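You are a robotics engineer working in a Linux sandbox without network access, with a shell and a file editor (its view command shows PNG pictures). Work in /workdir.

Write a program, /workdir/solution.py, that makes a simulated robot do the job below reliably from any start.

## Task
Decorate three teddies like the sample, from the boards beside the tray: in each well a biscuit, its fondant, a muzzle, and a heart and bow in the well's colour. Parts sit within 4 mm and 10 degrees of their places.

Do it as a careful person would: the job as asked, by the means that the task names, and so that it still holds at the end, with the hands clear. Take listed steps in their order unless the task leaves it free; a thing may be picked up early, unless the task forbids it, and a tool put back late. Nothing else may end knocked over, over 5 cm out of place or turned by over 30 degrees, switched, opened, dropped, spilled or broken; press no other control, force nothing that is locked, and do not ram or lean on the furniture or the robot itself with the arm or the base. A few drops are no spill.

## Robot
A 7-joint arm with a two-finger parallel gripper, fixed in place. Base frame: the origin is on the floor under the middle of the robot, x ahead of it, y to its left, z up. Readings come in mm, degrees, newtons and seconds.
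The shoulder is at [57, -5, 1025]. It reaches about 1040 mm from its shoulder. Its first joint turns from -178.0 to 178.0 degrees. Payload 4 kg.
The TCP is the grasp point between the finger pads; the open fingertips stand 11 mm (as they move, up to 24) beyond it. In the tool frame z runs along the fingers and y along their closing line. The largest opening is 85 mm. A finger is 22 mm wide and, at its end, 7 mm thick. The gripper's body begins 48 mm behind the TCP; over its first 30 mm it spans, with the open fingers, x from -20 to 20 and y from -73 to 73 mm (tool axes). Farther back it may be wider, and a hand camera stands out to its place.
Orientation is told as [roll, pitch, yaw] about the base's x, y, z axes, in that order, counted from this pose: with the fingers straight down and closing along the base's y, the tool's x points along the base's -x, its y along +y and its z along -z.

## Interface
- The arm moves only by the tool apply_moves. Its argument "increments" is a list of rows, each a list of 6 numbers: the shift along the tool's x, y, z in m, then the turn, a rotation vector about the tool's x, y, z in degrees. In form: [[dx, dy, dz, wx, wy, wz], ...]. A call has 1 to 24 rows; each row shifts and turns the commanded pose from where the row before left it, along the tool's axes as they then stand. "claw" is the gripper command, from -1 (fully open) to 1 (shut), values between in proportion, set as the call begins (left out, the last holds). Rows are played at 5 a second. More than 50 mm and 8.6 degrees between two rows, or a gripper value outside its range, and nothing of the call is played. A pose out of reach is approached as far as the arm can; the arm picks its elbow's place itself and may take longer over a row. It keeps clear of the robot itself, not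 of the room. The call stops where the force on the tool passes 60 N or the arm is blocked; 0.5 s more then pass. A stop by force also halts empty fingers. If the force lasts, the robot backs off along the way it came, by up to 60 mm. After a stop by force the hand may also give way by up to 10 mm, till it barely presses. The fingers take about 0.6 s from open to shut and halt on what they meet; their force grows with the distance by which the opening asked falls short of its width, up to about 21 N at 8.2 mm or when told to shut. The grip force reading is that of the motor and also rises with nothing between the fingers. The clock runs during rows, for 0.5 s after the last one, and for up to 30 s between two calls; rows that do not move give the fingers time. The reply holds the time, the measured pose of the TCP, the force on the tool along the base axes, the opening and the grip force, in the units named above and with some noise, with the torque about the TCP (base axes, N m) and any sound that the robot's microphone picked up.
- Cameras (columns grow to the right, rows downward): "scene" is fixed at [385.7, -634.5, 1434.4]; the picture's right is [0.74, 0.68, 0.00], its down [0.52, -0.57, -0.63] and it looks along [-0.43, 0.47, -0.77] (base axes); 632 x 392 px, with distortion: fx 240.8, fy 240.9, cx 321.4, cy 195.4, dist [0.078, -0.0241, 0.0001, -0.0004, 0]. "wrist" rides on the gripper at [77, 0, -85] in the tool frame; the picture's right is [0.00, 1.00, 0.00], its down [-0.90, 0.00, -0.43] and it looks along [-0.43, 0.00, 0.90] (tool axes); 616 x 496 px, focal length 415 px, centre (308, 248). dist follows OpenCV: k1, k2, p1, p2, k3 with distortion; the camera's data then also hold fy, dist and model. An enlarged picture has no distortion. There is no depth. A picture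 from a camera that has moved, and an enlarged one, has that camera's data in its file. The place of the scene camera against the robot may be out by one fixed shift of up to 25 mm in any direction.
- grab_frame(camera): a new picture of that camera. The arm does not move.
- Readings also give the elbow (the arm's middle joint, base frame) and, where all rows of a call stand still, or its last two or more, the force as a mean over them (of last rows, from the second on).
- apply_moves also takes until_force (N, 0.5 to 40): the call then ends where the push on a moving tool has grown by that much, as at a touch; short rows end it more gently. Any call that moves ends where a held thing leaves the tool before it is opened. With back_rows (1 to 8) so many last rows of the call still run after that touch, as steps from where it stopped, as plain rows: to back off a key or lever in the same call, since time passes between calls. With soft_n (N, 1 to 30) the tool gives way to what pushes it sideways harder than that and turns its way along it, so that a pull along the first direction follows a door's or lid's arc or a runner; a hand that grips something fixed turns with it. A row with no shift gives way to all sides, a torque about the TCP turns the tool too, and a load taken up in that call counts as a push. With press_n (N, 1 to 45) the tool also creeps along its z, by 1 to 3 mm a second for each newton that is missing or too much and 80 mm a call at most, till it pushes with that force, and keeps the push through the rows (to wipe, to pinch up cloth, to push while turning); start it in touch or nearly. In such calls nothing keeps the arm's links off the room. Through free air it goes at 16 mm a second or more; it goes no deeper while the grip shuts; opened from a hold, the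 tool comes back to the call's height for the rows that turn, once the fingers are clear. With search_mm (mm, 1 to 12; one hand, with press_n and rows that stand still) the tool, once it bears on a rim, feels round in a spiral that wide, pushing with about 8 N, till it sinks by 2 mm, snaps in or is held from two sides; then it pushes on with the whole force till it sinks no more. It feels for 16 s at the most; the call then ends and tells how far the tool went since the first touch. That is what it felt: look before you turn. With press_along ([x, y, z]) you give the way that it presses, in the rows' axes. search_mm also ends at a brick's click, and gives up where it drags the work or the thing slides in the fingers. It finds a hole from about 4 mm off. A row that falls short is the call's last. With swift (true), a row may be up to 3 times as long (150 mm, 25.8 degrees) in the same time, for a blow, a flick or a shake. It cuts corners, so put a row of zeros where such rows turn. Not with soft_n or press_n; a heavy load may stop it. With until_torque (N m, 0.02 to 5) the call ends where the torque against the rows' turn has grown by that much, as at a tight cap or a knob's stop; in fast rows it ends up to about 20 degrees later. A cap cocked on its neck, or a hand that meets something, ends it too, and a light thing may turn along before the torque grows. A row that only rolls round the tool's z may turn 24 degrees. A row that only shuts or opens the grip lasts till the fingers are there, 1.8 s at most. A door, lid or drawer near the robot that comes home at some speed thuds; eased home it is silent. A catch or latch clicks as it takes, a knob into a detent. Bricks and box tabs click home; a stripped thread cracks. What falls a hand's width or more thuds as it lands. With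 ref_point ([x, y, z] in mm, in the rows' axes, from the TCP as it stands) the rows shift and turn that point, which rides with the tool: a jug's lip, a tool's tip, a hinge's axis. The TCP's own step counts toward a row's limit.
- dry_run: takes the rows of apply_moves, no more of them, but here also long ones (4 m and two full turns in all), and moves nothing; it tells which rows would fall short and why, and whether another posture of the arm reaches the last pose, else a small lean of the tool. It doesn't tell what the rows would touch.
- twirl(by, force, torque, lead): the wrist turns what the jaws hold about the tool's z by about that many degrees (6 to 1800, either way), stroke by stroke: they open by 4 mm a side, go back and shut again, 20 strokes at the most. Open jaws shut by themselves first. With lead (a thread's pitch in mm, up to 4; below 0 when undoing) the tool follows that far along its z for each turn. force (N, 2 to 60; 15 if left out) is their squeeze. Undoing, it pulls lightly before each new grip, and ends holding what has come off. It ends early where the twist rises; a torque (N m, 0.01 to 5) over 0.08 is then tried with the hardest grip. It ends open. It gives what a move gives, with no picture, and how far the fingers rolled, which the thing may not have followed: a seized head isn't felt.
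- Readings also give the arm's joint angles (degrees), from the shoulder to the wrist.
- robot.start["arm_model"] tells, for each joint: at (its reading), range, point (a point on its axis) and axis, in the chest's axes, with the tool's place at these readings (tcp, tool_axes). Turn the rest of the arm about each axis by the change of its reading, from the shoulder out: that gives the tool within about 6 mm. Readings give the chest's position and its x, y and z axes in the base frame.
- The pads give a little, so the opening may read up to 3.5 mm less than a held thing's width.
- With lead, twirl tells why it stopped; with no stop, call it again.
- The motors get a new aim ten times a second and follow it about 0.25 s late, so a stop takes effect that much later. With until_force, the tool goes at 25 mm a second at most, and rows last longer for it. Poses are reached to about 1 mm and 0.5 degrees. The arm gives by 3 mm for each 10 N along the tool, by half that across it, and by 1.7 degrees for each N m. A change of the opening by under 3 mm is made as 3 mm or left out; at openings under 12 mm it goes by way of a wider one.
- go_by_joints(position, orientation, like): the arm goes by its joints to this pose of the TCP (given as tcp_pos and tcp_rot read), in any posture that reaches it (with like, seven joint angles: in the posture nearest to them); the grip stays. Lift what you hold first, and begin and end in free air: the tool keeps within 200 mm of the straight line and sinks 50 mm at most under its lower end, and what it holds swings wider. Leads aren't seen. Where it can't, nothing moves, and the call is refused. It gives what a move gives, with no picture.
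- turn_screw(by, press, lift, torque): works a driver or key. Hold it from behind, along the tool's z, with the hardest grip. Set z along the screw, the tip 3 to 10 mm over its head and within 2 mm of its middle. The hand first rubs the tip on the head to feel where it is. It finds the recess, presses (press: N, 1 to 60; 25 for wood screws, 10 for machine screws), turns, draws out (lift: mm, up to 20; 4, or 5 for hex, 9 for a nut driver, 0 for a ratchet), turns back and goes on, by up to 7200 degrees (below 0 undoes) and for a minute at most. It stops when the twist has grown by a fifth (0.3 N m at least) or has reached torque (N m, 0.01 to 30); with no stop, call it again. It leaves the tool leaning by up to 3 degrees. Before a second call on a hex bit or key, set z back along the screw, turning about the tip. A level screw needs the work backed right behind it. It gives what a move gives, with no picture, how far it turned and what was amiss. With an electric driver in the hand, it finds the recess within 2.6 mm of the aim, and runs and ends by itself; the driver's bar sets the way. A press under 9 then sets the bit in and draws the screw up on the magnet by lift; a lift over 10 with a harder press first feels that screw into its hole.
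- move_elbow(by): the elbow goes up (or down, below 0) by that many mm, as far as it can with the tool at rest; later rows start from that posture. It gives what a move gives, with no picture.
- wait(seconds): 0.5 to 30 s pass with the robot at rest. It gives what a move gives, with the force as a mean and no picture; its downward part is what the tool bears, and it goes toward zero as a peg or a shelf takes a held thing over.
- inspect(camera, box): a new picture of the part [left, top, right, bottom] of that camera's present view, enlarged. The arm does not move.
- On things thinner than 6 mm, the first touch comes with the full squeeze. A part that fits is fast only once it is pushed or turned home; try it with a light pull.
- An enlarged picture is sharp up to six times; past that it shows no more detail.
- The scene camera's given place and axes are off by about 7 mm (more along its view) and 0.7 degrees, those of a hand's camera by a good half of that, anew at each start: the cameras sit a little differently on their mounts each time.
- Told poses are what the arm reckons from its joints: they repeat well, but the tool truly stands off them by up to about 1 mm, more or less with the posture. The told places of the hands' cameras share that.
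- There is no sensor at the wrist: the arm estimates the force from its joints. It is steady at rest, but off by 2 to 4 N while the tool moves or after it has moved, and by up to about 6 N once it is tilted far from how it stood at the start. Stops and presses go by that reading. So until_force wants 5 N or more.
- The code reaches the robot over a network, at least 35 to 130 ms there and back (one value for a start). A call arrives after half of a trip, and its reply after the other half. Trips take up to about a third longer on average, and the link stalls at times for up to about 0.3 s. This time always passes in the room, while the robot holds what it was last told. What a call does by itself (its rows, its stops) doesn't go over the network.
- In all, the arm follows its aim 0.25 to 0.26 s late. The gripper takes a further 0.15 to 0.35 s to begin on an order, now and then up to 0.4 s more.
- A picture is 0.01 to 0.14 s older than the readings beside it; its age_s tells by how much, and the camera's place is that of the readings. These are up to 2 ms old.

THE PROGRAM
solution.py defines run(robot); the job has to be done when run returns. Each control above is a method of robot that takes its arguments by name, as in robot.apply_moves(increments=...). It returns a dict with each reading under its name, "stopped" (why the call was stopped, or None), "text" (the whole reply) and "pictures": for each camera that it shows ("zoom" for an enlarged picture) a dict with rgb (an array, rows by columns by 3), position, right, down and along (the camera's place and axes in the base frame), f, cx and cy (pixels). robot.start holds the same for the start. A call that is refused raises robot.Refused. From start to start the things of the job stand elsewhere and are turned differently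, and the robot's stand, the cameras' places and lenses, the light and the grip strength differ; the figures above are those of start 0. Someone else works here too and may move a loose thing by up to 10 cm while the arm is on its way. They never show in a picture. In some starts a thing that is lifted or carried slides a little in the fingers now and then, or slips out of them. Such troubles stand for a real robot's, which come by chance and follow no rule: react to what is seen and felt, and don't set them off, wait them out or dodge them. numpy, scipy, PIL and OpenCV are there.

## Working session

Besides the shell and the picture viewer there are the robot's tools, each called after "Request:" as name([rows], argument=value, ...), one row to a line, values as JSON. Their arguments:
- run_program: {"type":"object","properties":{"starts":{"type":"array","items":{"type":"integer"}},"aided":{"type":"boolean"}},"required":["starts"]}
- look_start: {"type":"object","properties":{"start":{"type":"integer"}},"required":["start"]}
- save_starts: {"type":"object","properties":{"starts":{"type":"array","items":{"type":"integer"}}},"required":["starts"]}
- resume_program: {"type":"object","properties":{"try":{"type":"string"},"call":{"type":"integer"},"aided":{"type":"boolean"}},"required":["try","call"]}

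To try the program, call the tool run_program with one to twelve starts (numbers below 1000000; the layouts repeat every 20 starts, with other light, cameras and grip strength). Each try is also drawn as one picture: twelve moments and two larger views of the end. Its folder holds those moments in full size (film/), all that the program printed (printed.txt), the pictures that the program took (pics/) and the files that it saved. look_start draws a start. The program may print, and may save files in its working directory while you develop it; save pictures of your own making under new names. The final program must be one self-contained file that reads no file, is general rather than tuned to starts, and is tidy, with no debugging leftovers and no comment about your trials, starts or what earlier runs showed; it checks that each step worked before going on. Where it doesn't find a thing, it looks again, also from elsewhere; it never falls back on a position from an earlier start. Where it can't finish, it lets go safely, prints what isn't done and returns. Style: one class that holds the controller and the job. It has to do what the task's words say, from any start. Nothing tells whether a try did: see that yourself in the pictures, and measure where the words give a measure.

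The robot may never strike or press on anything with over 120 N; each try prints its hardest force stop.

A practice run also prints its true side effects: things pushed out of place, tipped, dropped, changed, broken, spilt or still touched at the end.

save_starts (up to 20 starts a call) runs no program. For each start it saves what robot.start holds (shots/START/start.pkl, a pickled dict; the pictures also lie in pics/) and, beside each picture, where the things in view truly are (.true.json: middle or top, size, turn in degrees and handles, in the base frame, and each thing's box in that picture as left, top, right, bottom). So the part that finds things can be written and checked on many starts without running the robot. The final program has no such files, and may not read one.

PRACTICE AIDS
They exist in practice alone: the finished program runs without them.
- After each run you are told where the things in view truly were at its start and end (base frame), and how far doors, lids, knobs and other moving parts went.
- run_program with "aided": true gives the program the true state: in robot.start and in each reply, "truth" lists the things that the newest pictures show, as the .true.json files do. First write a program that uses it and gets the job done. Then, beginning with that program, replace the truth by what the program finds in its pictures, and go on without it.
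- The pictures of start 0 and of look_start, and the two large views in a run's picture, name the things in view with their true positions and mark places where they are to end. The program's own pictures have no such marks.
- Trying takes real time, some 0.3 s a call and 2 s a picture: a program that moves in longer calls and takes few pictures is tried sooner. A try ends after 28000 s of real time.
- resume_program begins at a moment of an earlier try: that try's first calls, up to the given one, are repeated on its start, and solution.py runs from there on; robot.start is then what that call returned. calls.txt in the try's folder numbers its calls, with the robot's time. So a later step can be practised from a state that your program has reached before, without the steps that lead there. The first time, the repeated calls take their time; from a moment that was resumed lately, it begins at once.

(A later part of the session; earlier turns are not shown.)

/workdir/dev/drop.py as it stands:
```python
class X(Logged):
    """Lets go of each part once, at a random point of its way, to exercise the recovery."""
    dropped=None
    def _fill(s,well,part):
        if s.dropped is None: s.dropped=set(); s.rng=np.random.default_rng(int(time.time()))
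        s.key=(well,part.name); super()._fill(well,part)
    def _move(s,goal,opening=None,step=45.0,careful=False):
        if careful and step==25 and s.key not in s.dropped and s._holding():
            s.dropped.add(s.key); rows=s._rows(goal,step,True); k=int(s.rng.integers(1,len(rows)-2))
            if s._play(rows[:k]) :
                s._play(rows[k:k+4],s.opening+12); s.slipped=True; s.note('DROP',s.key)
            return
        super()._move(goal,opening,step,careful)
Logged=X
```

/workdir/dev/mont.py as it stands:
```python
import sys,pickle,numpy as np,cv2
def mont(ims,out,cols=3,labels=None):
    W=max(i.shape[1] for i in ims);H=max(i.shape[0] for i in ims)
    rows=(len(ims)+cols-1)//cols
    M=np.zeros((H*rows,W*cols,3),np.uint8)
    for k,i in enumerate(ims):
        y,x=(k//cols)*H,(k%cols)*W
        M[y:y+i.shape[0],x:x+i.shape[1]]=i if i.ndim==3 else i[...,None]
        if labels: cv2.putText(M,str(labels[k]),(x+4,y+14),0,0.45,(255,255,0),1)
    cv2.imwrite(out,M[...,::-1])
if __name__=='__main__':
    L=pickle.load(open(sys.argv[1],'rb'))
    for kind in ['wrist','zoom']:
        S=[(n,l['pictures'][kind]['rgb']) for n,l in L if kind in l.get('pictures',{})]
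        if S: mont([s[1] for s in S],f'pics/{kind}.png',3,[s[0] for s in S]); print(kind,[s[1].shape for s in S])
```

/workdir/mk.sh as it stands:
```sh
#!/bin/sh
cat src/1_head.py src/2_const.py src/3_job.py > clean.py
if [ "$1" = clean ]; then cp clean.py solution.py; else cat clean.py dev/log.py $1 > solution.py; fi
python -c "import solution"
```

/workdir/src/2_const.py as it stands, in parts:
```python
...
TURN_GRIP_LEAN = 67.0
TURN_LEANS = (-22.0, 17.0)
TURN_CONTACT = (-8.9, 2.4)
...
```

Request:
run_program(starts=[102,107,113], aided=true)

```text
start 102: the program ran to its end; ended at 1368 s after 879 calls; force stops 0; side effects: none; picture: runs/024_start102/film.png
truly, at the start (base frame, mm): teddy tray middle [465.0, 310.0, 754.0], turned -55.0 degrees; bare teddy biscuit middle [203.0, 612.0, 765.0], turned -39.0 degrees; fondant teddy cover middle [654.0, 192.0, 764.0], turned -47.0 degrees; sugar muzzle middle [205.0, 485.0, 764.0], turned -39.0 degrees; tummy heart middle [692.0, 33.0, 764.0], turned -47.0 degrees; sugar bow middle [588.0, 99.0, 765.0], turned -47.0 degrees; bare teddy biscuit middle [266.0, 560.0, 765.0], turned -39.0 degrees; fondant teddy cover middle [711.0, 133.0, 764.0], turned -47.0 degrees; sugar muzzle middle [240.0, 456.0, 764.0], turned -39.0 degrees; tummy heart middle [582.0, 149.0, 764.0], turned -47.0 degrees; sugar bow middle [643.0, 41.0, 765.0], turned -47.0 degrees; bare teddy biscuit middle [330.0, 508.0, 765.0], turned -39.0 degrees; fondant teddy cover middle [767.0, 73.0, 764.0], turned -47.0 degrees; sugar muzzle middle [275.0, 428.0, 764.0], turned -39.0 degrees; tummy heart middle [637.0, 91.0, 764.0], turned -47.0 degrees; sugar bow middle [698.0, -17.0, 764.0], turned -47.0 degrees
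truly, at the end (base frame, mm): teddy tray middle [465.0, 310.0, 754.0], turned -55.0 degrees; bare teddy biscuit middle [203.0, 612.0, 765.0], turned -39.0 degrees; fondant teddy cover middle [654.0, 192.0, 764.0], turned -47.0 degrees; tummy heart middle [692.0, 33.0, 764.0], turned -47.0 degrees; sugar bow middle [408.0, 375.0, 757.0], turned 128.0 degrees; bare teddy biscuit middle [266.0, 560.0, 765.0], turned -39.0 degrees; fondant teddy cover middle [711.0, 133.0, 764.0], turned -47.0 degrees; tummy heart middle [582.0, 149.0, 764.0], turned -47.0 degrees; sugar bow middle [507.0, 233.0, 757.0], turned -55.0 degrees; bare teddy biscuit middle [330.0, 508.0, 765.0], turned -39.0 degrees; fondant teddy cover middle [767.0, 73.0, 764.0], turned -47.0 degrees; sugar muzzle middle [423.0, 387.0, 757.0], turned -8.0 degrees; tummy heart middle [637.0, 91.0, 764.0], turned -47.0 degrees; sugar bow middle [456.0, 304.0, 757.0], turned -56.0 degrees; biscuit board middle [233.0, 520.0, 756.0], turned -39.0 degrees; rolling pin middle [678.0, 381.0, 763.0], turned 170.0 degrees
truly, parts that move: kitchen scale tare button slides from 0 (shut) to 2 (open) mm: -0 at the start, -0 to -0 on the way, -0 at the end; pink gift box lid turns from 0 (shut) to 125 (open) degrees: -0 at the start, -0 to -0 on the way, -0 at the end
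bow (-22, 17): [0 up] 180@8 180@8 [180 down] 0@8 0@9 [0 up] None 180@8 [180 down] 90@0 0@3 [0 up]
bow (-30, 17): [0 up] 0@-7 0@-8 [0 up] 0@-6 0@-7 [0 up] 0@-8 0@-7 [0 up] 0@-8 0@-10 [0 up]
bow (-15, 17): [0 up] None None [None down] 0@8 0@8 [0 up] 180@10 180@10 [180 down] 90@0 0@2 [0 up]
muzzle (-22, 17): [0 up] 180@10 180@10 [180 down] 0@11 0@11 [0 up] 90@0 180@4 [180 down] 0@10 0@10 [0 up]
cpu 39 pics 123 notes 24 slips 1

start 107: the program ran to its end; ended at 1384 s after 841 calls; force stops 0; side effects: none; picture: runs/024_start107/film.png
truly, at the start (base frame, mm): teddy tray middle [525.0, 380.0, 754.0], turned -44.0 degrees; bare teddy biscuit middle [270.0, 639.0, 765.0], turned -49.0 degrees; fondant teddy cover middle [675.0, 214.0, 764.0], turned -39.0 degrees; tummy heart middle [735.0, 61.0, 764.0], turned -39.0 degrees; sugar bow middle [623.0, 113.0, 765.0], turned -39.0 degrees; bare teddy biscuit middle [324.0, 577.0, 765.0], turned -49.0 degrees; fondant teddy cover middle [739.0, 163.0, 764.0], turned -39.0 degrees; tummy heart middle [610.0, 161.0, 764.0], turned -39.0 degrees; sugar bow middle [685.0, 63.0, 765.0], turned -39.0 degrees; bare teddy biscuit middle [378.0, 515.0, 765.0], turned -49.0 degrees; fondant teddy cover middle [803.0, 111.0, 764.0], turned -39.0 degrees; tummy heart middle [672.0, 111.0, 764.0], turned -39.0 degrees; sugar bow middle [748.0, 13.0, 764.0], turned -39.0 degrees; drying board middle [707.0, 122.0, 756.0], turned -39.0 degrees
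truly, at the end (base frame, mm): teddy tray middle [526.0, 380.0, 754.0], turned -44.0 degrees; bare teddy biscuit middle [270.0, 639.0, 765.0], turned -49.0 degrees; fondant teddy cover middle [675.0, 214.0, 764.0], turned -39.0 degrees; tummy heart middle [735.0, 61.0, 764.0], turned -39.0 degrees; sugar bow middle [458.0, 436.0, 757.0], turned -40.0 degrees; bare teddy biscuit middle [324.0, 577.0, 765.0], turned -49.0 degrees; fondant teddy cover middle [739.0, 163.0, 764.0], turned -39.0 degrees; tummy heart middle [610.0, 161.0, 764.0], turned -39.0 degrees; sugar bow middle [581.0, 313.0, 757.0], turned -43.0 degrees; bare teddy biscuit middle [378.0, 515.0, 765.0], turned -49.0 degrees; fondant teddy cover middle [803.0, 111.0, 764.0], turned -39.0 degrees; sugar muzzle middle [471.0, 448.0, 757.0], turned -63.0 degrees; tummy heart middle [672.0, 111.0, 764.0], turned -39.0 degrees; sugar bow middle [518.0, 373.0, 757.0], turned -46.0 degrees; biscuit board middle [285.0, 543.0, 756.0], turned -49.0 degrees; rolling pin middle [714.0, 416.0, 763.0], turned 170.0 degrees
truly, parts that move: kitchen scale tare button slides from 0 (shut) to 2 (open) mm: -0 at the start, -0 to -0 on the way, -0 at the end
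bow (-22, 17): [0 up] 90@-1 180@3 [180 down] x [180 down] 90@-1 0@2 [0 up] 90@-2 None [None down]
bow (-30, 17): [None up] None None [None up] None None [None up] None None [None up] None None [None up]
bow (-15, 17): [0 up] None 180@8 [180 down] 90@0 0@1 [0 up] None None [None down] 0@6 0@1 [0 up]
muzzle (-22, 17): [0 up] 180@9 180@9 [180 down] 0@5 0@8 [0 up] 180@10 180@10 [180 down] 0@11 0@11 [0 up]
cpu 38 pics 119 notes 27 slips 0

start 113: the program ran to its end; ended at 1278 s after 811 calls; force stops 0; side effects: none; picture: runs/024_start113/film.png
truly, at the start (base frame, mm): teddy tray middle [479.0, 391.0, 754.0], turned -39.0 degrees; bare teddy biscuit middle [235.0, 669.0, 765.0], turned -48.0 degrees; fondant teddy cover middle [641.0, 269.0, 764.0], turned -45.0 degrees; sugar muzzle middle [217.0, 543.0, 764.0], turned -48.0 degrees; tummy heart middle [683.0, 111.0, 764.0], turned -45.0 degrees; sugar bow middle [577.0, 174.0, 765.0], turned -45.0 degrees; bare teddy biscuit middle [289.0, 607.0, 765.0], turned -48.0 degrees; fondant teddy cover middle [699.0, 211.0, 764.0], turned -45.0 degrees; sugar muzzle middle [247.0, 509.0, 764.0], turned -48.0 degrees; tummy heart middle [570.0, 224.0, 764.0], turned -45.0 degrees; sugar bow middle [634.0, 118.0, 765.0], turned -45.0 degrees; bare teddy biscuit middle [344.0, 546.0, 765.0], turned -48.0 degrees; fondant teddy cover middle [757.0, 153.0, 764.0], turned -45.0 degrees; sugar muzzle middle [277.0, 476.0, 764.0], turned -48.0 degrees; tummy heart middle [626.0, 167.0, 764.0], turned -45.0 degrees; sugar bow middle [690.0, 61.0, 764.0], turned -45.0 degrees
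truly, at the end (base frame, mm): teddy tray middle [479.0, 391.0, 754.0], turned -39.0 degrees; bare teddy biscuit middle [235.0, 669.0, 765.0], turned -48.0 degrees; sugar muzzle middle [217.0, 543.0, 764.0], turned -48.0 degrees; sugar bow middle [406.0, 437.0, 757.0], turned 141.0 degrees; bare teddy biscuit middle [289.0, 607.0, 765.0], turned -48.0 degrees; sugar muzzle middle [247.0, 509.0, 764.0], turned -48.0 degrees; tummy heart middle [570.0, 224.0, 764.0], turned -45.0 degrees; sugar bow middle [541.0, 330.0, 757.0], turned -39.0 degrees; bare teddy biscuit middle [344.0, 546.0, 765.0], turned -48.0 degrees; sugar muzzle middle [418.0, 453.0, 757.0], turned 80.0 degrees; tummy heart middle [626.0, 167.0, 764.0], turned -45.0 degrees; sugar bow middle [475.0, 385.0, 760.0], turned -39.0 degrees; biscuit board middle [250.0, 573.0, 756.0], turned -48.0 degrees; rolling pin middle [678.0, 452.0, 763.0], turned 170.0 degrees; sample teddy middle [165.0, 604.0, 763.0], turned -48.0 degrees; drying board middle [662.0, 174.0, 756.0], turned -45.0 degrees
bow (-22, 17): [0 up] 90@-1 None [None down] x [0 up] 90@-1 180@2 [180 down] x [0 up]
bow (-30, 17): [0 up] 0@-12 0@-13 [0 up] 0@-10 0@-11 [0 up] 0@-13 0@-13 [0 up] 0@-11 90@-6 [90 edge]
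bow (-15, 17): [0 up] 180@8 None [None down] 0@6 0@0 [0 up] 90@0 180@1 [180 down] 90@0 0@2 [0 up]
muzzle (-22, 17): [0 up] 90@-1 180@6 [180 down] 0@10 0@10 [0 up] 180@15 180@15 [180 down] 180@-12 180@-13 [180 down]
cpu 37 pics 115 notes 30 slips 2
```

```bash
cd /workdir && sed -i 's/TURN_LEANS = (-22.0, 17.0)/TURN_LEANS = (-16.0, 17.0)/' src/2_const.py && ./mk.sh dev/drop.py
```

```text
(no output)
```

Request:
run_program(starts=[114,115,116,117,118,119], aided=true)

```text
start 114: the program ran to its end; ended at 1161 s after 882 calls; force stops 0; side effects: none; picture: runs/025_start114/film.png
truly, at the start (base frame, mm): teddy tray middle [469.0, 395.0, 754.0], turned -62.0 degrees; bare teddy biscuit middle [212.0, 701.0, 765.0], turned -51.0 degrees; fondant teddy cover middle [640.0, 250.0, 764.0], turned -41.0 degrees; sugar muzzle middle [189.0, 576.0, 764.0], turned -51.0 degrees; tummy heart middle [694.0, 95.0, 764.0], turned -41.0 degrees; sugar bow middle [584.0, 151.0, 765.0], turned -41.0 degrees; bare teddy biscuit middle [264.0, 637.0, 765.0], turned -51.0 degrees; fondant teddy cover middle [702.0, 197.0, 764.0], turned -41.0 degrees; sugar muzzle middle [218.0, 541.0, 764.0], turned -51.0 degrees; tummy heart middle [573.0, 200.0, 764.0], turned -41.0 degrees; sugar bow middle [644.0, 99.0, 765.0], turned -41.0 degrees; bare teddy biscuit middle [316.0, 574.0, 765.0], turned -51.0 degrees; fondant teddy cover middle [764.0, 143.0, 764.0], turned -41.0 degrees; sugar muzzle middle [247.0, 506.0, 764.0], turned -51.0 degrees; tummy heart middle [634.0, 147.0, 764.0], turned -41.0 degrees; sugar bow middle [705.0, 47.0, 764.0], turned -41.0 degrees
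truly, at the end (base frame, mm): teddy tray middle [469.0, 395.0, 754.0], turned -61.0 degrees; bare teddy biscuit middle [431.0, 472.0, 758.0], turned -61.0 degrees; fondant teddy cover middle [431.0, 475.0, 763.0], turned -62.0 degrees; sugar muzzle middle [438.0, 476.0, 767.0], turned -46.0 degrees; tummy heart middle [419.0, 464.0, 767.0], turned -56.0 degrees; sugar bow middle [450.0, 485.0, 767.0], turned -61.0 degrees; bare teddy biscuit middle [473.0, 397.0, 758.0], turned -62.0 degrees; fondant teddy cover middle [442.0, 365.0, 760.0], turned -65.0 degrees; sugar muzzle middle [365.0, 271.0, 757.0], turned 48.0 degrees; tummy heart middle [498.0, 356.0, 757.0], turned -30.0 degrees; sugar bow middle [635.0, 98.0, 764.0], turned -45.0 degrees; bare teddy biscuit middle [513.0, 321.0, 758.0], turned -60.0 degrees; fondant teddy cover middle [514.0, 320.0, 763.0], turned -61.0 degrees; sugar muzzle middle [520.0, 324.0, 767.0], turned -45.0 degrees; tummy heart middle [499.0, 315.0, 767.0], turned -62.0 degrees; sugar bow middle [533.0, 331.0, 767.0], turned 119.0 degrees
Not done: fondant in the purple well, muzzle in the purple well, heart in the purple well, bow in the purple well
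worst [87. 31. 14.] fon0 2.9/1/0 fon1 45.3/4/14 muz1 85.9/0/0 hea1 52.2/31/0 bow1 87.0/0/0
cpu 74 pics 229 notes 70 slips 2

start 115: the program ran to its end; ended at 1079 s after 829 calls; force stops 0; side effects: none; picture: runs/025_start115/film.png
truly, at the start (base frame, mm): teddy tray middle [430.0, 360.0, 754.0], turned -45.0 degrees; bare teddy biscuit middle [195.0, 644.0, 765.0], turned -45.0 degrees; fondant teddy cover middle [616.0, 216.0, 764.0], turned -45.0 degrees; sugar muzzle middle [184.0, 517.0, 764.0], turned -45.0 degrees; bare teddy biscuit middle [253.0, 586.0, 765.0], turned -45.0 degrees; fondant teddy cover middle [674.0, 158.0, 764.0], turned -45.0 degrees; sugar muzzle middle [216.0, 485.0, 764.0], turned -45.0 degrees; bare teddy biscuit middle [311.0, 528.0, 765.0], turned -45.0 degrees; fondant teddy cover middle [732.0, 100.0, 764.0], turned -45.0 degrees; sugar muzzle middle [248.0, 453.0, 764.0], turned -45.0 degrees; biscuit board middle [216.0, 549.0, 756.0], turned -45.0 degrees; sample teddy middle [129.0, 575.0, 763.0], turned -45.0 degrees; fondant bear middle [309.0, 685.0, 758.0]; fondant bear middle [260.0, 730.0, 758.0]
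truly, at the end (base frame, mm): teddy tray middle [429.0, 360.0, 754.0], turned -45.0 degrees; bare teddy biscuit middle [371.0, 424.0, 758.0], turned -45.0 degrees; fondant teddy cover middle [372.0, 422.0, 763.0], turned -45.0 degrees; sugar muzzle middle [377.0, 427.0, 767.0], turned -96.0 degrees; tummy heart middle [360.0, 413.0, 767.0], turned -46.0 degrees; sugar bow middle [389.0, 438.0, 767.0], turned -45.0 degrees; bare teddy biscuit middle [431.0, 363.0, 758.0], turned -46.0 degrees; fondant teddy cover middle [432.0, 361.0, 763.0], turned -45.0 degrees; sugar muzzle middle [437.0, 366.0, 767.0], turned 97.0 degrees; tummy heart middle [420.0, 350.0, 767.0], turned -46.0 degrees; sugar bow middle [448.0, 377.0, 767.0], turned -51.0 degrees; bare teddy biscuit middle [493.0, 302.0, 758.0], turned -45.0 degrees; fondant teddy cover middle [491.0, 300.0, 763.0], turned -45.0 degrees; sugar muzzle middle [497.0, 306.0, 767.0], turned -34.0 degrees; tummy heart middle [481.0, 290.0, 767.0], turned -45.0 degrees; sugar bow middle [509.0, 318.0, 767.0], turned -44.0 degrees
truly, parts that move: pink gift box lid turns from 0 (shut) to 125 (open) degrees: -0 at the start, -0 to -0 on the way, -0 at the end; kitchen scale tare button slides from 0 (shut) to 2 (open) mm: -0 at the start, -0 to -0 on the way, -0 at the end
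All three teddies are decorated.
worst [2.6 6.  0. ] fon2 2.6/0/0 bow0 2.6/0/0 bow1 1.8/6/0
cpu 70 pics 205 notes 52 slips 1

start 116: the program ran to its end; ended at 1303 s after 1003 calls; force stops 0; side effects: none; picture: runs/025_start116/film.png
truly, at the start (base frame, mm): teddy tray middle [459.0, 406.0, 754.0], turned -49.0 degrees; bare teddy biscuit middle [203.0, 694.0, 765.0], turned -40.0 degrees; fondant teddy cover middle [651.0, 274.0, 764.0], turned -48.0 degrees; sugar muzzle middle [203.0, 567.0, 764.0], turned -40.0 degrees; tummy heart middle [685.0, 114.0, 764.0], turned -48.0 degrees; sugar bow middle [583.0, 183.0, 765.0], turned -48.0 degrees; bare teddy biscuit middle [266.0, 641.0, 765.0], turned -40.0 degrees; fondant teddy cover middle [706.0, 214.0, 764.0], turned -48.0 degrees; sugar muzzle middle [237.0, 538.0, 764.0], turned -40.0 degrees; tummy heart middle [578.0, 232.0, 764.0], turned -48.0 degrees; sugar bow middle [636.0, 123.0, 765.0], turned -48.0 degrees; bare teddy biscuit middle [328.0, 588.0, 765.0], turned -40.0 degrees; fondant teddy cover middle [761.0, 153.0, 764.0], turned -48.0 degrees; sugar muzzle middle [272.0, 509.0, 764.0], turned -40.0 degrees; tummy heart middle [632.0, 173.0, 764.0], turned -48.0 degrees; biscuit board middle [232.0, 601.0, 756.0], turned -40.0 degrees
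truly, at the end (base frame, mm): teddy tray middle [459.0, 406.0, 754.0], turned -49.0 degrees; bare teddy biscuit middle [405.0, 473.0, 758.0], turned -49.0 degrees; fondant teddy cover middle [405.0, 474.0, 763.0], turned -49.0 degrees; sugar muzzle middle [411.0, 478.0, 767.0], turned -25.0 degrees; tummy heart middle [393.0, 464.0, 767.0], turned -48.0 degrees; sugar bow middle [423.0, 489.0, 767.0], turned -48.0 degrees; bare teddy biscuit middle [462.0, 410.0, 758.0], turned -49.0 degrees; fondant teddy cover middle [463.0, 408.0, 763.0], turned -48.0 degrees; sugar muzzle middle [467.0, 413.0, 767.0], turned -29.0 degrees; tummy heart middle [450.0, 398.0, 767.0], turned -49.0 degrees; sugar bow middle [479.0, 424.0, 767.0], turned -48.0 degrees; bare teddy biscuit middle [519.0, 343.0, 758.0], turned -49.0 degrees; fondant teddy cover middle [518.0, 344.0, 763.0], turned -49.0 degrees; sugar muzzle middle [524.0, 347.0, 767.0], turned -30.0 degrees; tummy heart middle [506.0, 335.0, 767.0], turned -49.0 degrees; sugar bow middle [535.0, 359.0, 767.0], turned -48.0 degrees
truly, parts that move: pink gift box lid turns from 0 (shut) to 125 (open) degrees: -0 at the start, -0 to -0 on the way, -0 at the end; kitchen scale tare button slides from 0 (shut) to 2 (open) mm: -0 at the start, -0 to -0 on the way, -0 at the end
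All three teddies are decorated.
worst [1.6 1.  0. ] 
cpu 73 pics 232 notes 75 slips 1

start 117: the program ran to its end; ended at 3379 s after 2694 calls; force stops 0; side effects: none; picture: runs/025_start117/film.png
truly, at the start (base frame, mm): teddy tray middle [480.0, 474.0, 754.0], turned -48.0 degrees; bare teddy biscuit middle [229.0, 755.0, 765.0], turned -48.0 degrees; fondant teddy cover middle [649.0, 315.0, 764.0], turned -38.0 degrees; sugar muzzle middle [212.0, 629.0, 764.0], turned -48.0 degrees; tummy heart middle [711.0, 163.0, 764.0], turned -38.0 degrees; sugar bow middle [598.0, 213.0, 765.0], turned -38.0 degrees; bare teddy biscuit middle [284.0, 694.0, 765.0], turned -48.0 degrees; fondant teddy cover middle [714.0, 264.0, 764.0], turned -38.0 degrees; sugar muzzle middle [242.0, 596.0, 764.0], turned -48.0 degrees; tummy heart middle [584.0, 261.0, 764.0], turned -38.0 degrees; bare teddy biscuit middle [339.0, 634.0, 765.0], turned -48.0 degrees; fondant teddy cover middle [778.0, 214.0, 764.0], turned -38.0 degrees; sugar muzzle middle [273.0, 562.0, 764.0], turned -48.0 degrees; tummy heart middle [647.0, 212.0, 764.0], turned -38.0 degrees; sugar bow middle [724.0, 114.0, 764.0], turned -38.0 degrees; drying board middle [682.0, 223.0, 756.0], turned -38.0 degrees
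truly, at the end (base frame, mm): teddy tray middle [481.0, 476.0, 754.0], turned -48.0 degrees; bare teddy biscuit middle [427.0, 543.0, 758.0], turned -48.0 degrees; fondant teddy cover middle [428.0, 543.0, 763.0], turned -49.0 degrees; sugar muzzle middle [228.0, 624.0, 757.0], turned 135.0 degrees; tummy heart middle [415.0, 532.0, 767.0], turned -50.0 degrees; sugar bow middle [588.0, 231.0, 757.0], turned -39.0 degrees; bare teddy biscuit middle [484.0, 478.0, 758.0], turned -49.0 degrees; fondant teddy cover middle [485.0, 479.0, 763.0], turned -48.0 degrees; sugar muzzle middle [241.0, 602.0, 764.0], turned -49.0 degrees; tummy heart middle [472.0, 468.0, 767.0], turned -49.0 degrees; sugar bow middle [501.0, 494.0, 767.0], turned -48.0 degrees; bare teddy biscuit middle [541.0, 414.0, 758.0], turned -49.0 degrees; fondant teddy cover middle [541.0, 415.0, 763.0], turned -48.0 degrees; sugar muzzle middle [418.0, 413.0, 752.0], turned -153.0 degrees; tummy heart middle [527.0, 405.0, 767.0], turned -48.0 degrees; sugar bow middle [556.0, 429.0, 767.0], turned -48.0 degrees
truly, parts that move: pink gift box lid turns from 0 (shut) to 125 (open) degrees: -0 at the start, -0 to -0 on the way, -0 at the end; kitchen scale tare button slides from 0 (shut) to 2 (open) mm: -0 at the start, -0 to -0 on the way, -0 at the end
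Not done: muzzle in the pink well, bow in the pink well, muzzle in the purple well, muzzle in the green well
worst [135.7   2.  180. ] muz0 135.7/0/180 muz1 101.1/0/180 muz2 129.6/0/180 hea2 3.1/0/0 bow0 86.0/0/0
cpu 198 pics 645 notes 310 slips 3

start 118: the program ran to its end; ended at 979 s after 728 calls; force stops 0; side effects: none; picture: runs/025_start118/film.png
truly, at the start (base frame, mm): teddy tray middle [497.0, 394.0, 754.0], turned -48.0 degrees; bare teddy biscuit middle [181.0, 692.0, 765.0], turned -34.0 degrees; fondant teddy cover middle [676.0, 243.0, 764.0], turned -55.0 degrees; sugar muzzle middle [195.0, 566.0, 764.0], turned -34.0 degrees; tummy heart middle [692.0, 80.0, 764.0], turned -55.0 degrees; sugar bow middle [598.0, 160.0, 765.0], turned -55.0 degrees; bare teddy biscuit middle [249.0, 646.0, 765.0], turned -34.0 degrees; fondant teddy cover middle [724.0, 176.0, 764.0], turned -55.0 degrees; sugar muzzle middle [232.0, 541.0, 764.0], turned -34.0 degrees; tummy heart middle [599.0, 210.0, 764.0], turned -55.0 degrees; sugar bow middle [644.0, 95.0, 765.0], turned -55.0 degrees; bare teddy biscuit middle [317.0, 600.0, 765.0], turned -34.0 degrees; fondant teddy cover middle [771.0, 110.0, 764.0], turned -55.0 degrees; sugar muzzle middle [270.0, 515.0, 764.0], turned -34.0 degrees; tummy heart middle [645.0, 145.0, 764.0], turned -55.0 degrees; sugar bow middle [690.0, 30.0, 764.0], turned -55.0 degrees
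truly, at the end (base frame, mm): teddy tray middle [497.0, 394.0, 754.0], turned -48.0 degrees; bare teddy biscuit middle [443.0, 461.0, 758.0], turned -50.0 degrees; fondant teddy cover middle [443.0, 461.0, 763.0], turned -49.0 degrees; sugar muzzle middle [449.0, 465.0, 767.0], turned -29.0 degrees; tummy heart middle [431.0, 451.0, 767.0], turned -48.0 degrees; sugar bow middle [460.0, 476.0, 767.0], turned -47.0 degrees; bare teddy biscuit middle [501.0, 397.0, 758.0], turned -48.0 degrees; fondant teddy cover middle [503.0, 396.0, 763.0], turned -50.0 degrees; sugar muzzle middle [507.0, 400.0, 767.0], turned -33.0 degrees; tummy heart middle [490.0, 386.0, 767.0], turned -50.0 degrees; sugar bow middle [520.0, 410.0, 767.0], turned -49.0 degrees; bare teddy biscuit middle [557.0, 333.0, 758.0], turned -49.0 degrees; fondant teddy cover middle [558.0, 333.0, 763.0], turned -49.0 degrees; sugar muzzle middle [562.0, 338.0, 767.0], turned -34.0 degrees; tummy heart middle [548.0, 321.0, 767.0], turned -53.0 degrees; sugar bow middle [575.0, 347.0, 767.0], turned 131.0 degrees
All three teddies are decorated.
worst [3.7 5.  0. ] fon1 3.1/2/0 hea2 2.4/5/0 bow1 3.7/1/0
cpu 62 pics 187 notes 38 slips 1

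start 119: the program ran to its end; ended at 1270 s after 918 calls; force stops 0; side effects: none; picture: runs/025_start119/film.png
truly, at the start (base frame, mm): teddy tray middle [473.0, 365.0, 754.0], turned -41.0 degrees; bare teddy biscuit middle [189.0, 629.0, 765.0], turned -39.0 degrees; fondant teddy cover middle [667.0, 170.0, 764.0], turned -50.0 degrees; sugar muzzle middle [191.0, 502.0, 764.0], turned -39.0 degrees; tummy heart middle [696.0, 9.0, 764.0], turned -50.0 degrees; sugar bow middle [596.0, 81.0, 765.0], turned -50.0 degrees; bare teddy biscuit middle [252.0, 577.0, 765.0], turned -39.0 degrees; fondant teddy cover middle [720.0, 108.0, 764.0], turned -50.0 degrees; sugar muzzle middle [226.0, 473.0, 764.0], turned -39.0 degrees; tummy heart middle [593.0, 131.0, 764.0], turned -50.0 degrees; sugar bow middle [648.0, 20.0, 765.0], turned -50.0 degrees; bare teddy biscuit middle [316.0, 525.0, 765.0], turned -39.0 degrees; fondant teddy cover middle [773.0, 46.0, 764.0], turned -50.0 degrees; sugar muzzle middle [261.0, 445.0, 764.0], turned -39.0 degrees; tummy heart middle [645.0, 70.0, 764.0], turned -50.0 degrees; sugar bow middle [700.0, -41.0, 764.0], turned -50.0 degrees
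truly, at the end (base frame, mm): teddy tray middle [487.0, 311.0, 754.0], turned -42.0 degrees; bare teddy biscuit middle [426.0, 371.0, 758.0], turned -41.0 degrees; fondant teddy cover middle [426.0, 372.0, 763.0], turned -42.0 degrees; sugar muzzle middle [430.0, 377.0, 767.0], turned -33.0 degrees; tummy heart middle [415.0, 360.0, 767.0], turned -43.0 degrees; sugar bow middle [441.0, 388.0, 767.0], turned -42.0 degrees; bare teddy biscuit middle [489.0, 313.0, 758.0], turned -42.0 degrees; fondant teddy cover middle [490.0, 312.0, 763.0], turned -42.0 degrees; sugar muzzle middle [494.0, 318.0, 767.0], turned -82.0 degrees; tummy heart middle [480.0, 302.0, 767.0], turned -41.0 degrees; sugar bow middle [505.0, 330.0, 767.0], turned -42.0 degrees; bare teddy biscuit middle [554.0, 257.0, 758.0], turned -42.0 degrees; fondant teddy cover middle [554.0, 257.0, 763.0], turned -42.0 degrees; sugar muzzle middle [558.0, 262.0, 767.0], turned -37.0 degrees; tummy heart middle [543.0, 244.0, 767.0], turned -37.0 degrees; sugar bow middle [570.0, 274.0, 767.0], turned 139.0 degrees
truly, parts that move: kitchen scale tare button slides from 0 (shut) to 2 (open) mm: -0 at the start, -0 to -0 on the way, -0 at the end; pink gift box lid turns from 0 (shut) to 125 (open) degrees: -0 at the start, -0 to -0 on the way, -0 at the end
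All three teddies are decorated.
worst [2. 5. 0.] 
cpu 77 pics 221 notes 53 slips 1
```

```bash
cd /workdir && python dev/digest.py runs/025_start114 runs/025_start117 runs/025_start118 | cut -c1-900
```

```text
== runs/025_start114
2 biscuit: D p19(4,t0) =0.2/1
1 biscuit: S p27(0,t10) =1.2/0
0 biscuit: D p35(-4,t13) g3/5.0 =0.8/0
0 fondant: D p43(-5,t15) g0/3.3 =0.6/0
1 fondant: D p51(0,t11) g2/6.0 =0.0/0
2 fondant: D =0.7/0
2 muzzle: D p71(0,t0) g4/4.9 =0.5/0
1 muzzle: D p81(-1,t19)~t0 g7/3.9 =1.6/0
0 muzzle: D p91(9,t0) =0.5/0
0 heart: ?p95(7,t0) D p103(0,t156)down x p106(0,t156)down g1/4.3 x p109(0,t161)down g4/4.1 T U2 p115(-5,t0) =2.6/5
1 heart: D !reopen1fo1mu !FAIL
2 heart: D p130(9,t0) g4/4.3 =0.7/-1
0 bow: D ?p139(9,t180) ?p140(9,t180) p142(9,t180)down T U2 p148(-5,t0) =0.5/-1
2 bow: D p159(-5,t180)down T x p162(-5,t180)down g1/5.0 T x p165(-5,t180)down g2/5.0 S x p168(-5,t180)down g3/5.0 T x p171(-5,t180)down g4/5.0 T x p174(-5,t180)down g5/4.6 U2 p180(-5,t0) =1.1/0
1 fondant: ?p188(-4,t14) ?p195(-4,t14) ?p200(-4,t14) ?p202(-4,t14) !FAIL
1 fondant: ?p215(-4,t14) ?p220(-4,t14) ?p222(-4,t14) !FAIL
== runs/025_start117
2 biscuit: D p19(4,t0) =0.3/0
1 biscuit: S p27(-4,t12) =0.6/0
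0 biscuit: g1/4.9 D p35(-3,t6) =0.6/0
0 fondant: D p43(6,t0) g3/4.8 =0.8/-1
1 fondant: D p51(-1,t8) g2/6.0 =0.8/0
2 fondant: D p59(-1,t11) g0/3.4 S x p62(-1,t11) g3/6.0 =0.4/2
2 muzzle: D p72(-5,t0) x p75(-5,t0) g1/5.1 T x p78(-5,t0) g2/4.8 T x p81(-5,t0) g3/4.9 T x p84(-5,t0) g6/4.6 T x p87(-5,t0) g4/4.9 T x p90(-5,t0) g7/5.5 T x p93(-5,t0) g5/5.7 x p96(-5,t0) g8/5.2 T x p99(-5,t0) g9/5.0 T x p102(-5,t0) g12/4.6 T x !FAIL
1 muzzle: p105(-5,t0) T x p108(-5,t0) g1/4.7 T x p111(-5,t0) g2/4.7 T x p114(-5,t0) g3/4.9 T x p117(-5,t0) g6/4.7 x p120(-5,t0) g4/5.6 T x p123(-5,t0) g7/5.4 T x p126(-5,t0) g5/4.9 T x p129(-5,t0) g8/5.6 T x p132(-5,t0) g9/5.7 T x p135(-5,t0) g12/5.4 T x p138(-5,t0) g13/5.3 T x !FAIL
0 muzzle: p141(-5,t0) T x p144(-5,t0) g1/5.7 T x p147(-5,t0) g2/5.4 T x p150(-5,t0) g3/5.1 T x p153(-5,t0) g6/4.5 T x p156(-5,t0) g7/5.1 T x p159(-5,t0) g4/4.6 T x p162(-5,t0) g5/5.0 T x p165(-5,t0) g8/5.2 T x p168(-5,t0) g9/4.7 T x p171(-5,t0) g12/5.3 T x p174(-5,t0) g13/4.9 T x !FAIL
0 heart: ?p176() D p183(0,t180)down U2 p189(-5,t180)down U2 p195(-5,t180)down U2 p201(-5,t0) g0/3.7 =0.4/-1
1 heart: D ?p210(-7,t25) p214(-7,t25) g10/2.7 x p217(-5,t20)~t0 g0/1.0 x p220(-5,t20) g9/3.6 =0.4/0
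2 heart: D p230(9,t0) =0.8/0
0 bow: D p240(0,t0) g5/0.5 x p243(0,t0) g5/-0.3 x p246(0,t0) g5/0.3 x p249(0,t0) g5/0.3 x p252(0,t0) g3/-4.2 x p255(0,t0) g0/-7.6 x p258(0,t0) g1/-5.9 x p261(0,t0) g5/0.0 x p264(0,t0) g2/-7.3 x p267(0,t0) g4/-7.9 x p270(0,t0) g3/-5.3 x !FAIL
1 bow: D p277(0,t90)edge U1 p283(-5,t180)down U2 p289(-5,t0) S p294(9,t0) g0/3.8 =0.1/0
2 bow: D p304(0,t0) g1/4.2 =8.4/13 p312(9,t0) g0/3.8 =1.2/0 !reopen2fo2he2bo
2 muzzle: p328(-5,t0) T x p331(-5,t0) g1/5.0 T x p334(-5,t0) g2/5.5 T x p337(-5,t0) g3/4.8 T x p340(-5,t0) g6/4.7 T x p343(-5,t0) g4/5.4 x p346(-5,t0) g7/5.5 T x p349(-5,t0) g5/5.7 T x p352(-5,t0) g8/5.1 T x p355(-5,t0) g9/5.1 T x p358(-5,t0) g12/5.2 T x p361(-5,t0) g10/4.8 T x !FAIL
1 muzzle: p364(-5,t0) T x p367(-5,t0) g1/4.3 T x p370(-5,t0) g2/5.5 T x p373(-5,t0) g3/5.7 T x p376(-5,t0) g6/4.7 T x p379(-5,t0) g4/5.6 T x p382(-5,t0) g7/5.7 T x p385(-5,t0) g5/4.9 T x p388(-5,t0) g12/4.2 T x p391(-5,t0) g8/4.7 T x p394(-5,t0) g13/5.1 T x p397(-5,t0) g9/4.5 T x !FAIL
0 muzzle: p400(-5,t0) x p403(-5,t0) g12/5.2 x p406(-5,t0) g13/4.7 T x p409(-5,t0) g14/5.1 x p412(-5,t0) g1/4.4 x p415(-5,t0) g2/4.3 T x p418(-5,t0) g6/4.5 x p421(-5,t0) g3/5.1 T x p424(-5,t0) g7/5.5 T x p427(-5,t0) g4/5.6 T x p430(-5,t0) g5/5.0 T x p433(-5,t0) g8/4.3 x !FAIL
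0 bow: p439(0,t0) g5/0.5 x p442(0,t0) g5/-0.9 x p445(0,t0) g5/0.1 x p448(0,t0) g5/-0.3 x p451(0,t0) g3/-4.6 x p454(0,t0) g1/-4.9 x p457(0,t0) g0/-7.0 x p460(0,t0) g5/0.5 x p463(0,t0) g2/-6.5 x p466(0,t0) g4/-8.0 x p469(0,t0) g3/-4.4 x p472(0,t0) g1/-5.3 x !FAIL
2 bow: p474(9,t0)edge g2/4.3 x p476(9,t0)edge g0/3.5 x p478(9,t0)edge g1/4.2 x p482(9,t0)
2 muzzle: p490(-5,t0) x p493(-5,t0) g1/4.5 T x p496(-5,t0) g2/4.9 T x p499(-5,t0) g6/4.7 T x p502(-5,t0) g3/4.0 T x p505(-5,t0) g4/4.7 T x p508(-5,t0) g7/5.3 T x p511(-5,t0) g5/5.7 T x p514(-5,t0) g12/5.7 x p517(-5,t0) g8/5.1 T x p520(-5,t0) g13/5.6 T x p523(-5,t0) g9/5.3 T x !FAIL
1 muzzle: p526(-5,t0) T x p529(-5,t0) g1/4.7 T x p532(-5,t0) g2/4.9 T x p535(-5,t0) g6/4.0 T x p538(-5,t0) g3/5.3 T x p541(-5,t0) g4/4.4 x p544(-5,t0) g7/5.1 T x p547(-5,t0) g5/4.4 T x p550(-5,t0) g12/5.2 x p553(-5,t0) g8/4.9 T x p556(-5,t0) g13/5.5 T x p559(-5,t0) g9/5.2 D !FAIL
0 muzzle: p564(-5,t180)down T x p567(-5,t180)down g2/5.7 T x p570(-5,t180)down g1/5.5 T x p573(-5,t180)down g4/5.7 T x p576(-5,t180)down g6/5.3 T x p579(-5,t180)down g5/5.7 T x p582(-5,t180)down g8/5.7 T x p585(-5,t180)down g7/5.0 T x p588(-5,t180)down g10/5.7 x p591(-5,t180)down g12/5.3 T x p594(-5,t180)down g11/5.4 D p598(-7,t90)edge T U1 !FAIL
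0 bow: p604(0,t0) g5/-0.6 x p607(0,t0) g5/-0.0 x p610(0,t0) g5/-0.6 x p613(0,t0) g5/0.1 x p616(0,t0) g3/-5.0 x p619(0,t0) g0/-7.7 x p622(0,t0) g1/-5.8 x p625(0,t0) g5/1.0 x p628(0,t0) g2/-6.5 x p631(0,t0) g4/-7.0 x p634(0,t0) g3/-4.7 x p637(0,t0) g0/-7.4 x !FAIL
== runs/025_start118
2 biscuit: D p19(4,t0) =0.4/0
1 biscuit: D p27(-7,t12) =1.0/0
0 biscuit: D p35(-5,t14) =0.6/-2
0 fondant: D p43(6,t0) g0/2.8 =0.4/0
1 fondant: D p51(0,t9) g3/3.9 =0.7/0
2 fondant: D p59(0,t9) g0/3.7 =0.7/0
2 muzzle: D p69(0,t0) =0.9/0
1 muzzle: D p79(9,t0) =0.7/0
0 muzzle: D p89(0,t0) g10/5.2 =0.8/0
0 heart: D p103(-1,t21) g6/4.0 =0.9/0
1 heart: D p113(9,t0) =0.2/-1
2 heart: D p123(9,t0) =0.4/-3
0 bow: D p134(0,t34) g3/1.5 =1.2/1
1 bow: D p143(0,t35)edge g0/-0.7 x p147(0,t35) g3/3.5 =1.9/0
2 bow: D !reopen2mu2he2fo !FAIL
2 bow: p171(0,t180)down g5/5.0 U2 S p177(-5,t0) =1.1/0
```

```bash
cd /workdir && python dev/digest.py runs/025_start115 runs/025_start116 runs/025_start119 | cut -c1-500; cat dev/show.py
```

```text
== runs/025_start115
2 biscuit: D p19(4,t0) =0.3/0
1 biscuit: D p27(3,t2) =0.4/-1
0 biscuit: D p35(-1,t6) =0.8/0
0 fondant: D p43(4,t3) g0/2.8 x p46(4,t3) g1/2.8 =0.2/0
1 fondant: D p54(-1,t12) g3/6.0 =1.9/0
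2 fondant: D p62(0,t0) g2/3.9 x p65(0,t0) g2/3.0 =1.0/0
2 muzzle: D p75(0,t0) g9/2.6 =0.6/0
1 muzzle: D p85(-5,t0) g5/5.1 T x p88(-5,t0) g10/5.1 T x p91(-5,t0) g15/4.9 T x p94(-5,t0) g17/5.7 T x p97(-5,t0) g11/4.1 S p102(-1,t17)~t0 g17/3.9 =1.5/0
0 muzzle: D p111(-3,t90)edge g1/2.0 U1 p120(-5,t0) g0/3.8 =0.4/0
0 heart: p124()edge g2/4.0 x ?p127() ?p131(7,t0) D p138(9,t0) =0.5/0
1 heart: D p149(-5,t0) =1.5/0
2 heart: D p159(0,t0) g7/4.4 =0.6/0
0 bow: D p169(0,t180)down g1/5.0 U2 p175(-5,t0) =0.9/0
1 bow: D p185(-5,t20) g3/4.4 =0.6/-6
2 bow: D p195(9,t0) g3/3.9 =0.9/0
== runs/025_start116
2 biscuit: D p19(4,t0) =0.6/0
1 biscuit: D p27(-1,t7) =1.0/0
0 biscuit: D p35(0,t0) g2/5.0 =0.4/0
0 fondant: D p43(0,t12) g0/3.0 =1.0/0
1 fondant: D p51(0,t9) g4/3.9 =0.3/0
2 fondant: D p59(6,t0) g0/2.8 =0.6/0
2 muzzle: D p69(9,t0) =0.6/0
1 muzzle: D p79(9,t0) =0.7/0
0 muzzle: D p89(0,t0) =0.8/0
0 heart: ?p93() D p100(9,t0) =0.4/0
1 heart: D p110(9,t0) =0.1/0
2 heart: D p121(-5,t180)down T x p124(-5,t180)down g1/5.2 T x p127(-5,t180)down g3/4.8 T x p130(-5,t180)down g2/4.8 U2 p136(-5,t180)down U2 p142(-5,t0) =0.8/0
0 bow: D p151(0,t90)edge g0/1.3 x p153(0,t90)edge g1/1.3 x p155(0,t90)edge g2/1.3 x p157(0,t90)edge g0/1.3 x p159(0,t90)edge g1/1.3 x p161(0,t90)edge g2/1.3 x p163(0,t90)edge g0/1.3 x p165(0,t90)edge g1/1.3 x p167(0,t90)edge g2/1.3 S p172(0,t0) =0.8/0
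1 bow: D !reopen1fo1he1mu !FAIL
2 bow: D p186(0,t90)edge g2/4.8 T x p188(0,t90)edge g1/3.9 U1 p194(-5,t180)down U2 T p200(-5,t0) g0/3.6 =0.6/0
1 bow: ?p220(9,t0) p222(0,t0) g1/4.7 =0.2/0
== runs/025_start119
import pickle,sys,cv2,numpy as np
sys.path.insert(0,'dev')
from mont import mont
P=pickle.load(open(sys.argv[1]+'/pics.pkl','rb')); idx=[int(x) for x in sys.argv[2:]]
ims=[(255*(cv2.imdecode(P[i-1]['pic']['rgb'],1)/255)**.75).astype(np.uint8) for i in idx]
mont(ims,'pics/a.png',min(3,len(ims)) if len(ims)!=4 else 2,[f"{i} {P[i-1]['tag']}" for i in idx])Traceback (most recent call last):
  File "/workdir/dev/digest.py", line 8, in <module>
    if line.count(' ')>1 and re.search('[DSxU!?]',line.split(':',1)[1]): print(line)
                                                  ~~~~~~~~~~~~~~~~~^^^
IndexError: list index out of range
```

```bash
cd /workdir && sed -i "s/if line.count(' ')>1 and re.search/if ':' in line and re.search/" dev/digest.py && python dev/digest.py runs/025_start119 | cut -c1-400; python dev/show.py runs/025_start117 71 72 239 240 473 474; awk '$3=="p72"||$3=="p75"||$3=="p78"' runs/025_start117/log.txt | cut -c1-200
```

```text
== runs/025_start119
2 biscuit: D =0.2/0
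1 biscuit: D p34(0,t9) =0.8/0
0 biscuit: D p42(0,t12) =0.6/0
0 fondant: D p50(6,t0) g0/2.8 =1.0/0
1 fondant: D p58(0,t8) g2/6.0 S x p61(0,t8) g4/3.8 =0.6/0 p67(6,t0) g0/2.4 =0.4/0 p73(6,t0) g0/-0.8 x p76(6,t0) g1/-0.6 x p79(6,t0) g2/-0.3 x p82(6,t0) g3/-0.4 x p85(6,t0)
2 fondant: D p90(0,t12) g2/3.9 =0.7/0
2 muzzle: D p100(9,t0) =0.2/0
1 muzzle: D p110(0,t180)down g4/4.5 U2 p116(-5,t0) =0.5/0
0 muzzle: D p126(0,t0) =0.7/0
0 heart: D ?p135(-7,t21) ?p143(-7,t21) p145(-7,t21) g10/3.7 =0.5/0
1 heart: D p155(9,t0) =1.1/0
2 heart: D p165(0,t0) g1/4.6 =0.9/4
0 bow: D p175(0,t0) =0.5/0
1 bow: D p185(0,t180)down g1/4.4 U2 T p191(-5,t0) =0.7/0
2 bow: D p202(-5,t180)down T x p205(-5,t180)down g1/5.0 U2 T p211(-5,t0) =0.6/0
 386 c277 p72   locate muzzle (313.8 544.8 751.0 y0.0 t0.0) m 0.99 dots 2
 386 c277 p72  measure muzzle None (313.8 544.8 751.0 y-48.2 t0.0) true(315 544 z750-755 y-46 t0)  sh0.98
 386 c277 p72   choose 0 tilt 0 overlap 5.5 twist -23
 395 c284 p72   grip ask 9.1 w 8.0 F 0.1 overlap 1.3
 398 c286 p72 !!  pick failed muzzle true(314 546 z750-755 y-46 t0)
 404 c292 p75   locate muzzle (312.9 546.0 750.7 y0.0 t0.0) m 0.95 dots 2
 404 c292 p75  measure muzzle None (312.9 546.0 750.7 y-48.2 t0.0) true(314 546 z750-755 y-46 t0)  sh1.00
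 404 c292 p75   choose 1 tilt 0 overlap 5.1 twist 7
 409 c295 p75 !! stop touch [313.3, 545.7, 778.6] 22.4
 411 c297 p75 !!  pick failed muzzle true(314 546 z750-755 y-46 t0)
 417 c303 p78   locate muzzle (312.7 546.0 750.3 y0.0 t0.0) m 0.97 dots 2
 417 c303 p78  measure muzzle None (312.7 546.0 750.3 y-48.2 t0.0) true(314 546 z750-755 y-46 t0)  sh1.00
 417 c303 p78   choose 2 tilt 0 overlap 4.8 twist -53
 423 c306 p78 !! stop touch [313.1, 547.0, 778.4] 22.4
 426 c309 p78 !!  pick failed muzzle true(314 546 z750-755 y-46 t0)
```

View /workdir/pics/a.png

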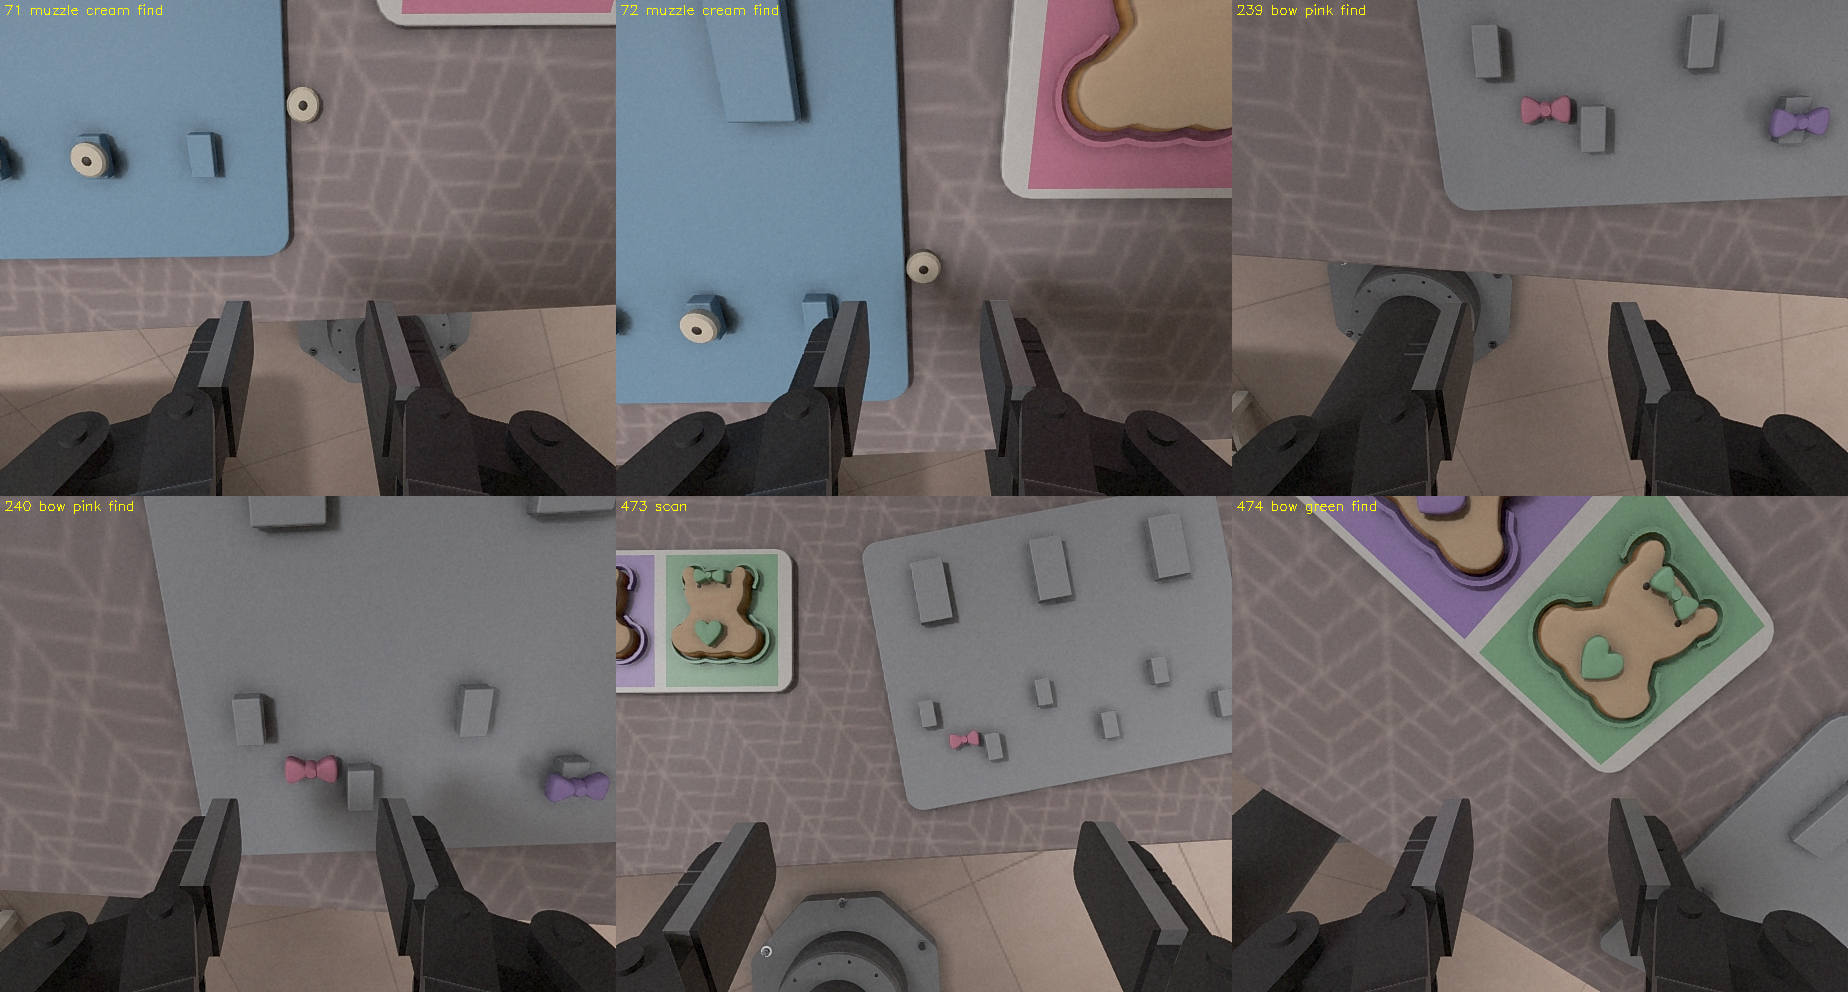

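```bash
cd /workdir && ./mk.sh clean && cp -r src src_v3 && python dev/show.py runs/025_start114 119 120 121 122 187 188; awk '{p=substr($3,2)+0} p>=117 && p<=124' runs/025_start114/log.txt | cut -c1-190
```

```text
 642 c469 p118   locate heart (419.4 463.6 764.4 y-55.8 t0.0) m 0.98 dots 0
 642 c469 p118   rim heart pink 0.052 true(419 464 z764-769 y-56 t0)
 642 c469 p118  measure heart 0 (419.3 463.6 764.2 y-55.8 t0.0) true(419 464 z764-769 y-56 t0) [2.5 0.6 5.7] sh1.01
 642 c469 p118 FILL 1 heart
 646 c474 p120   locate heart (573.6 198.9 762.4 y-39.9 t0.0) m 0.99 dots 0
 646 c474 p120  measure heart None (573.6 198.9 762.2 y-39.9 t0.0) true(573 200 z762-767 y-41 t0)  sh1.02
 646 c474 p120   choose 0 tilt 0 overlap 5.5 twist 29
 653 c478 p120   grip ask 14.3 w 17.9 F 12.8 overlap 5.3
 658 c481 p120 !! DROP (1, 'heart')
 658 c481 p120 !!  put failed heart true(498 356 z755-759 y-30 t0)
 661 c485 p122 !! reopened {(1, 'fondant'), (1, 'muzzle')}
 663 c487 p123 scan [462. 388.] [(497, 356), (516, 385), (487, 438), (473, 358), (441, 416), (495, 379)] true(498 356 z755-759 y-30 t0)
 663 c487 p123 !! fill failed 1 heart
 663 c487 p123 FILL 2 heart
```

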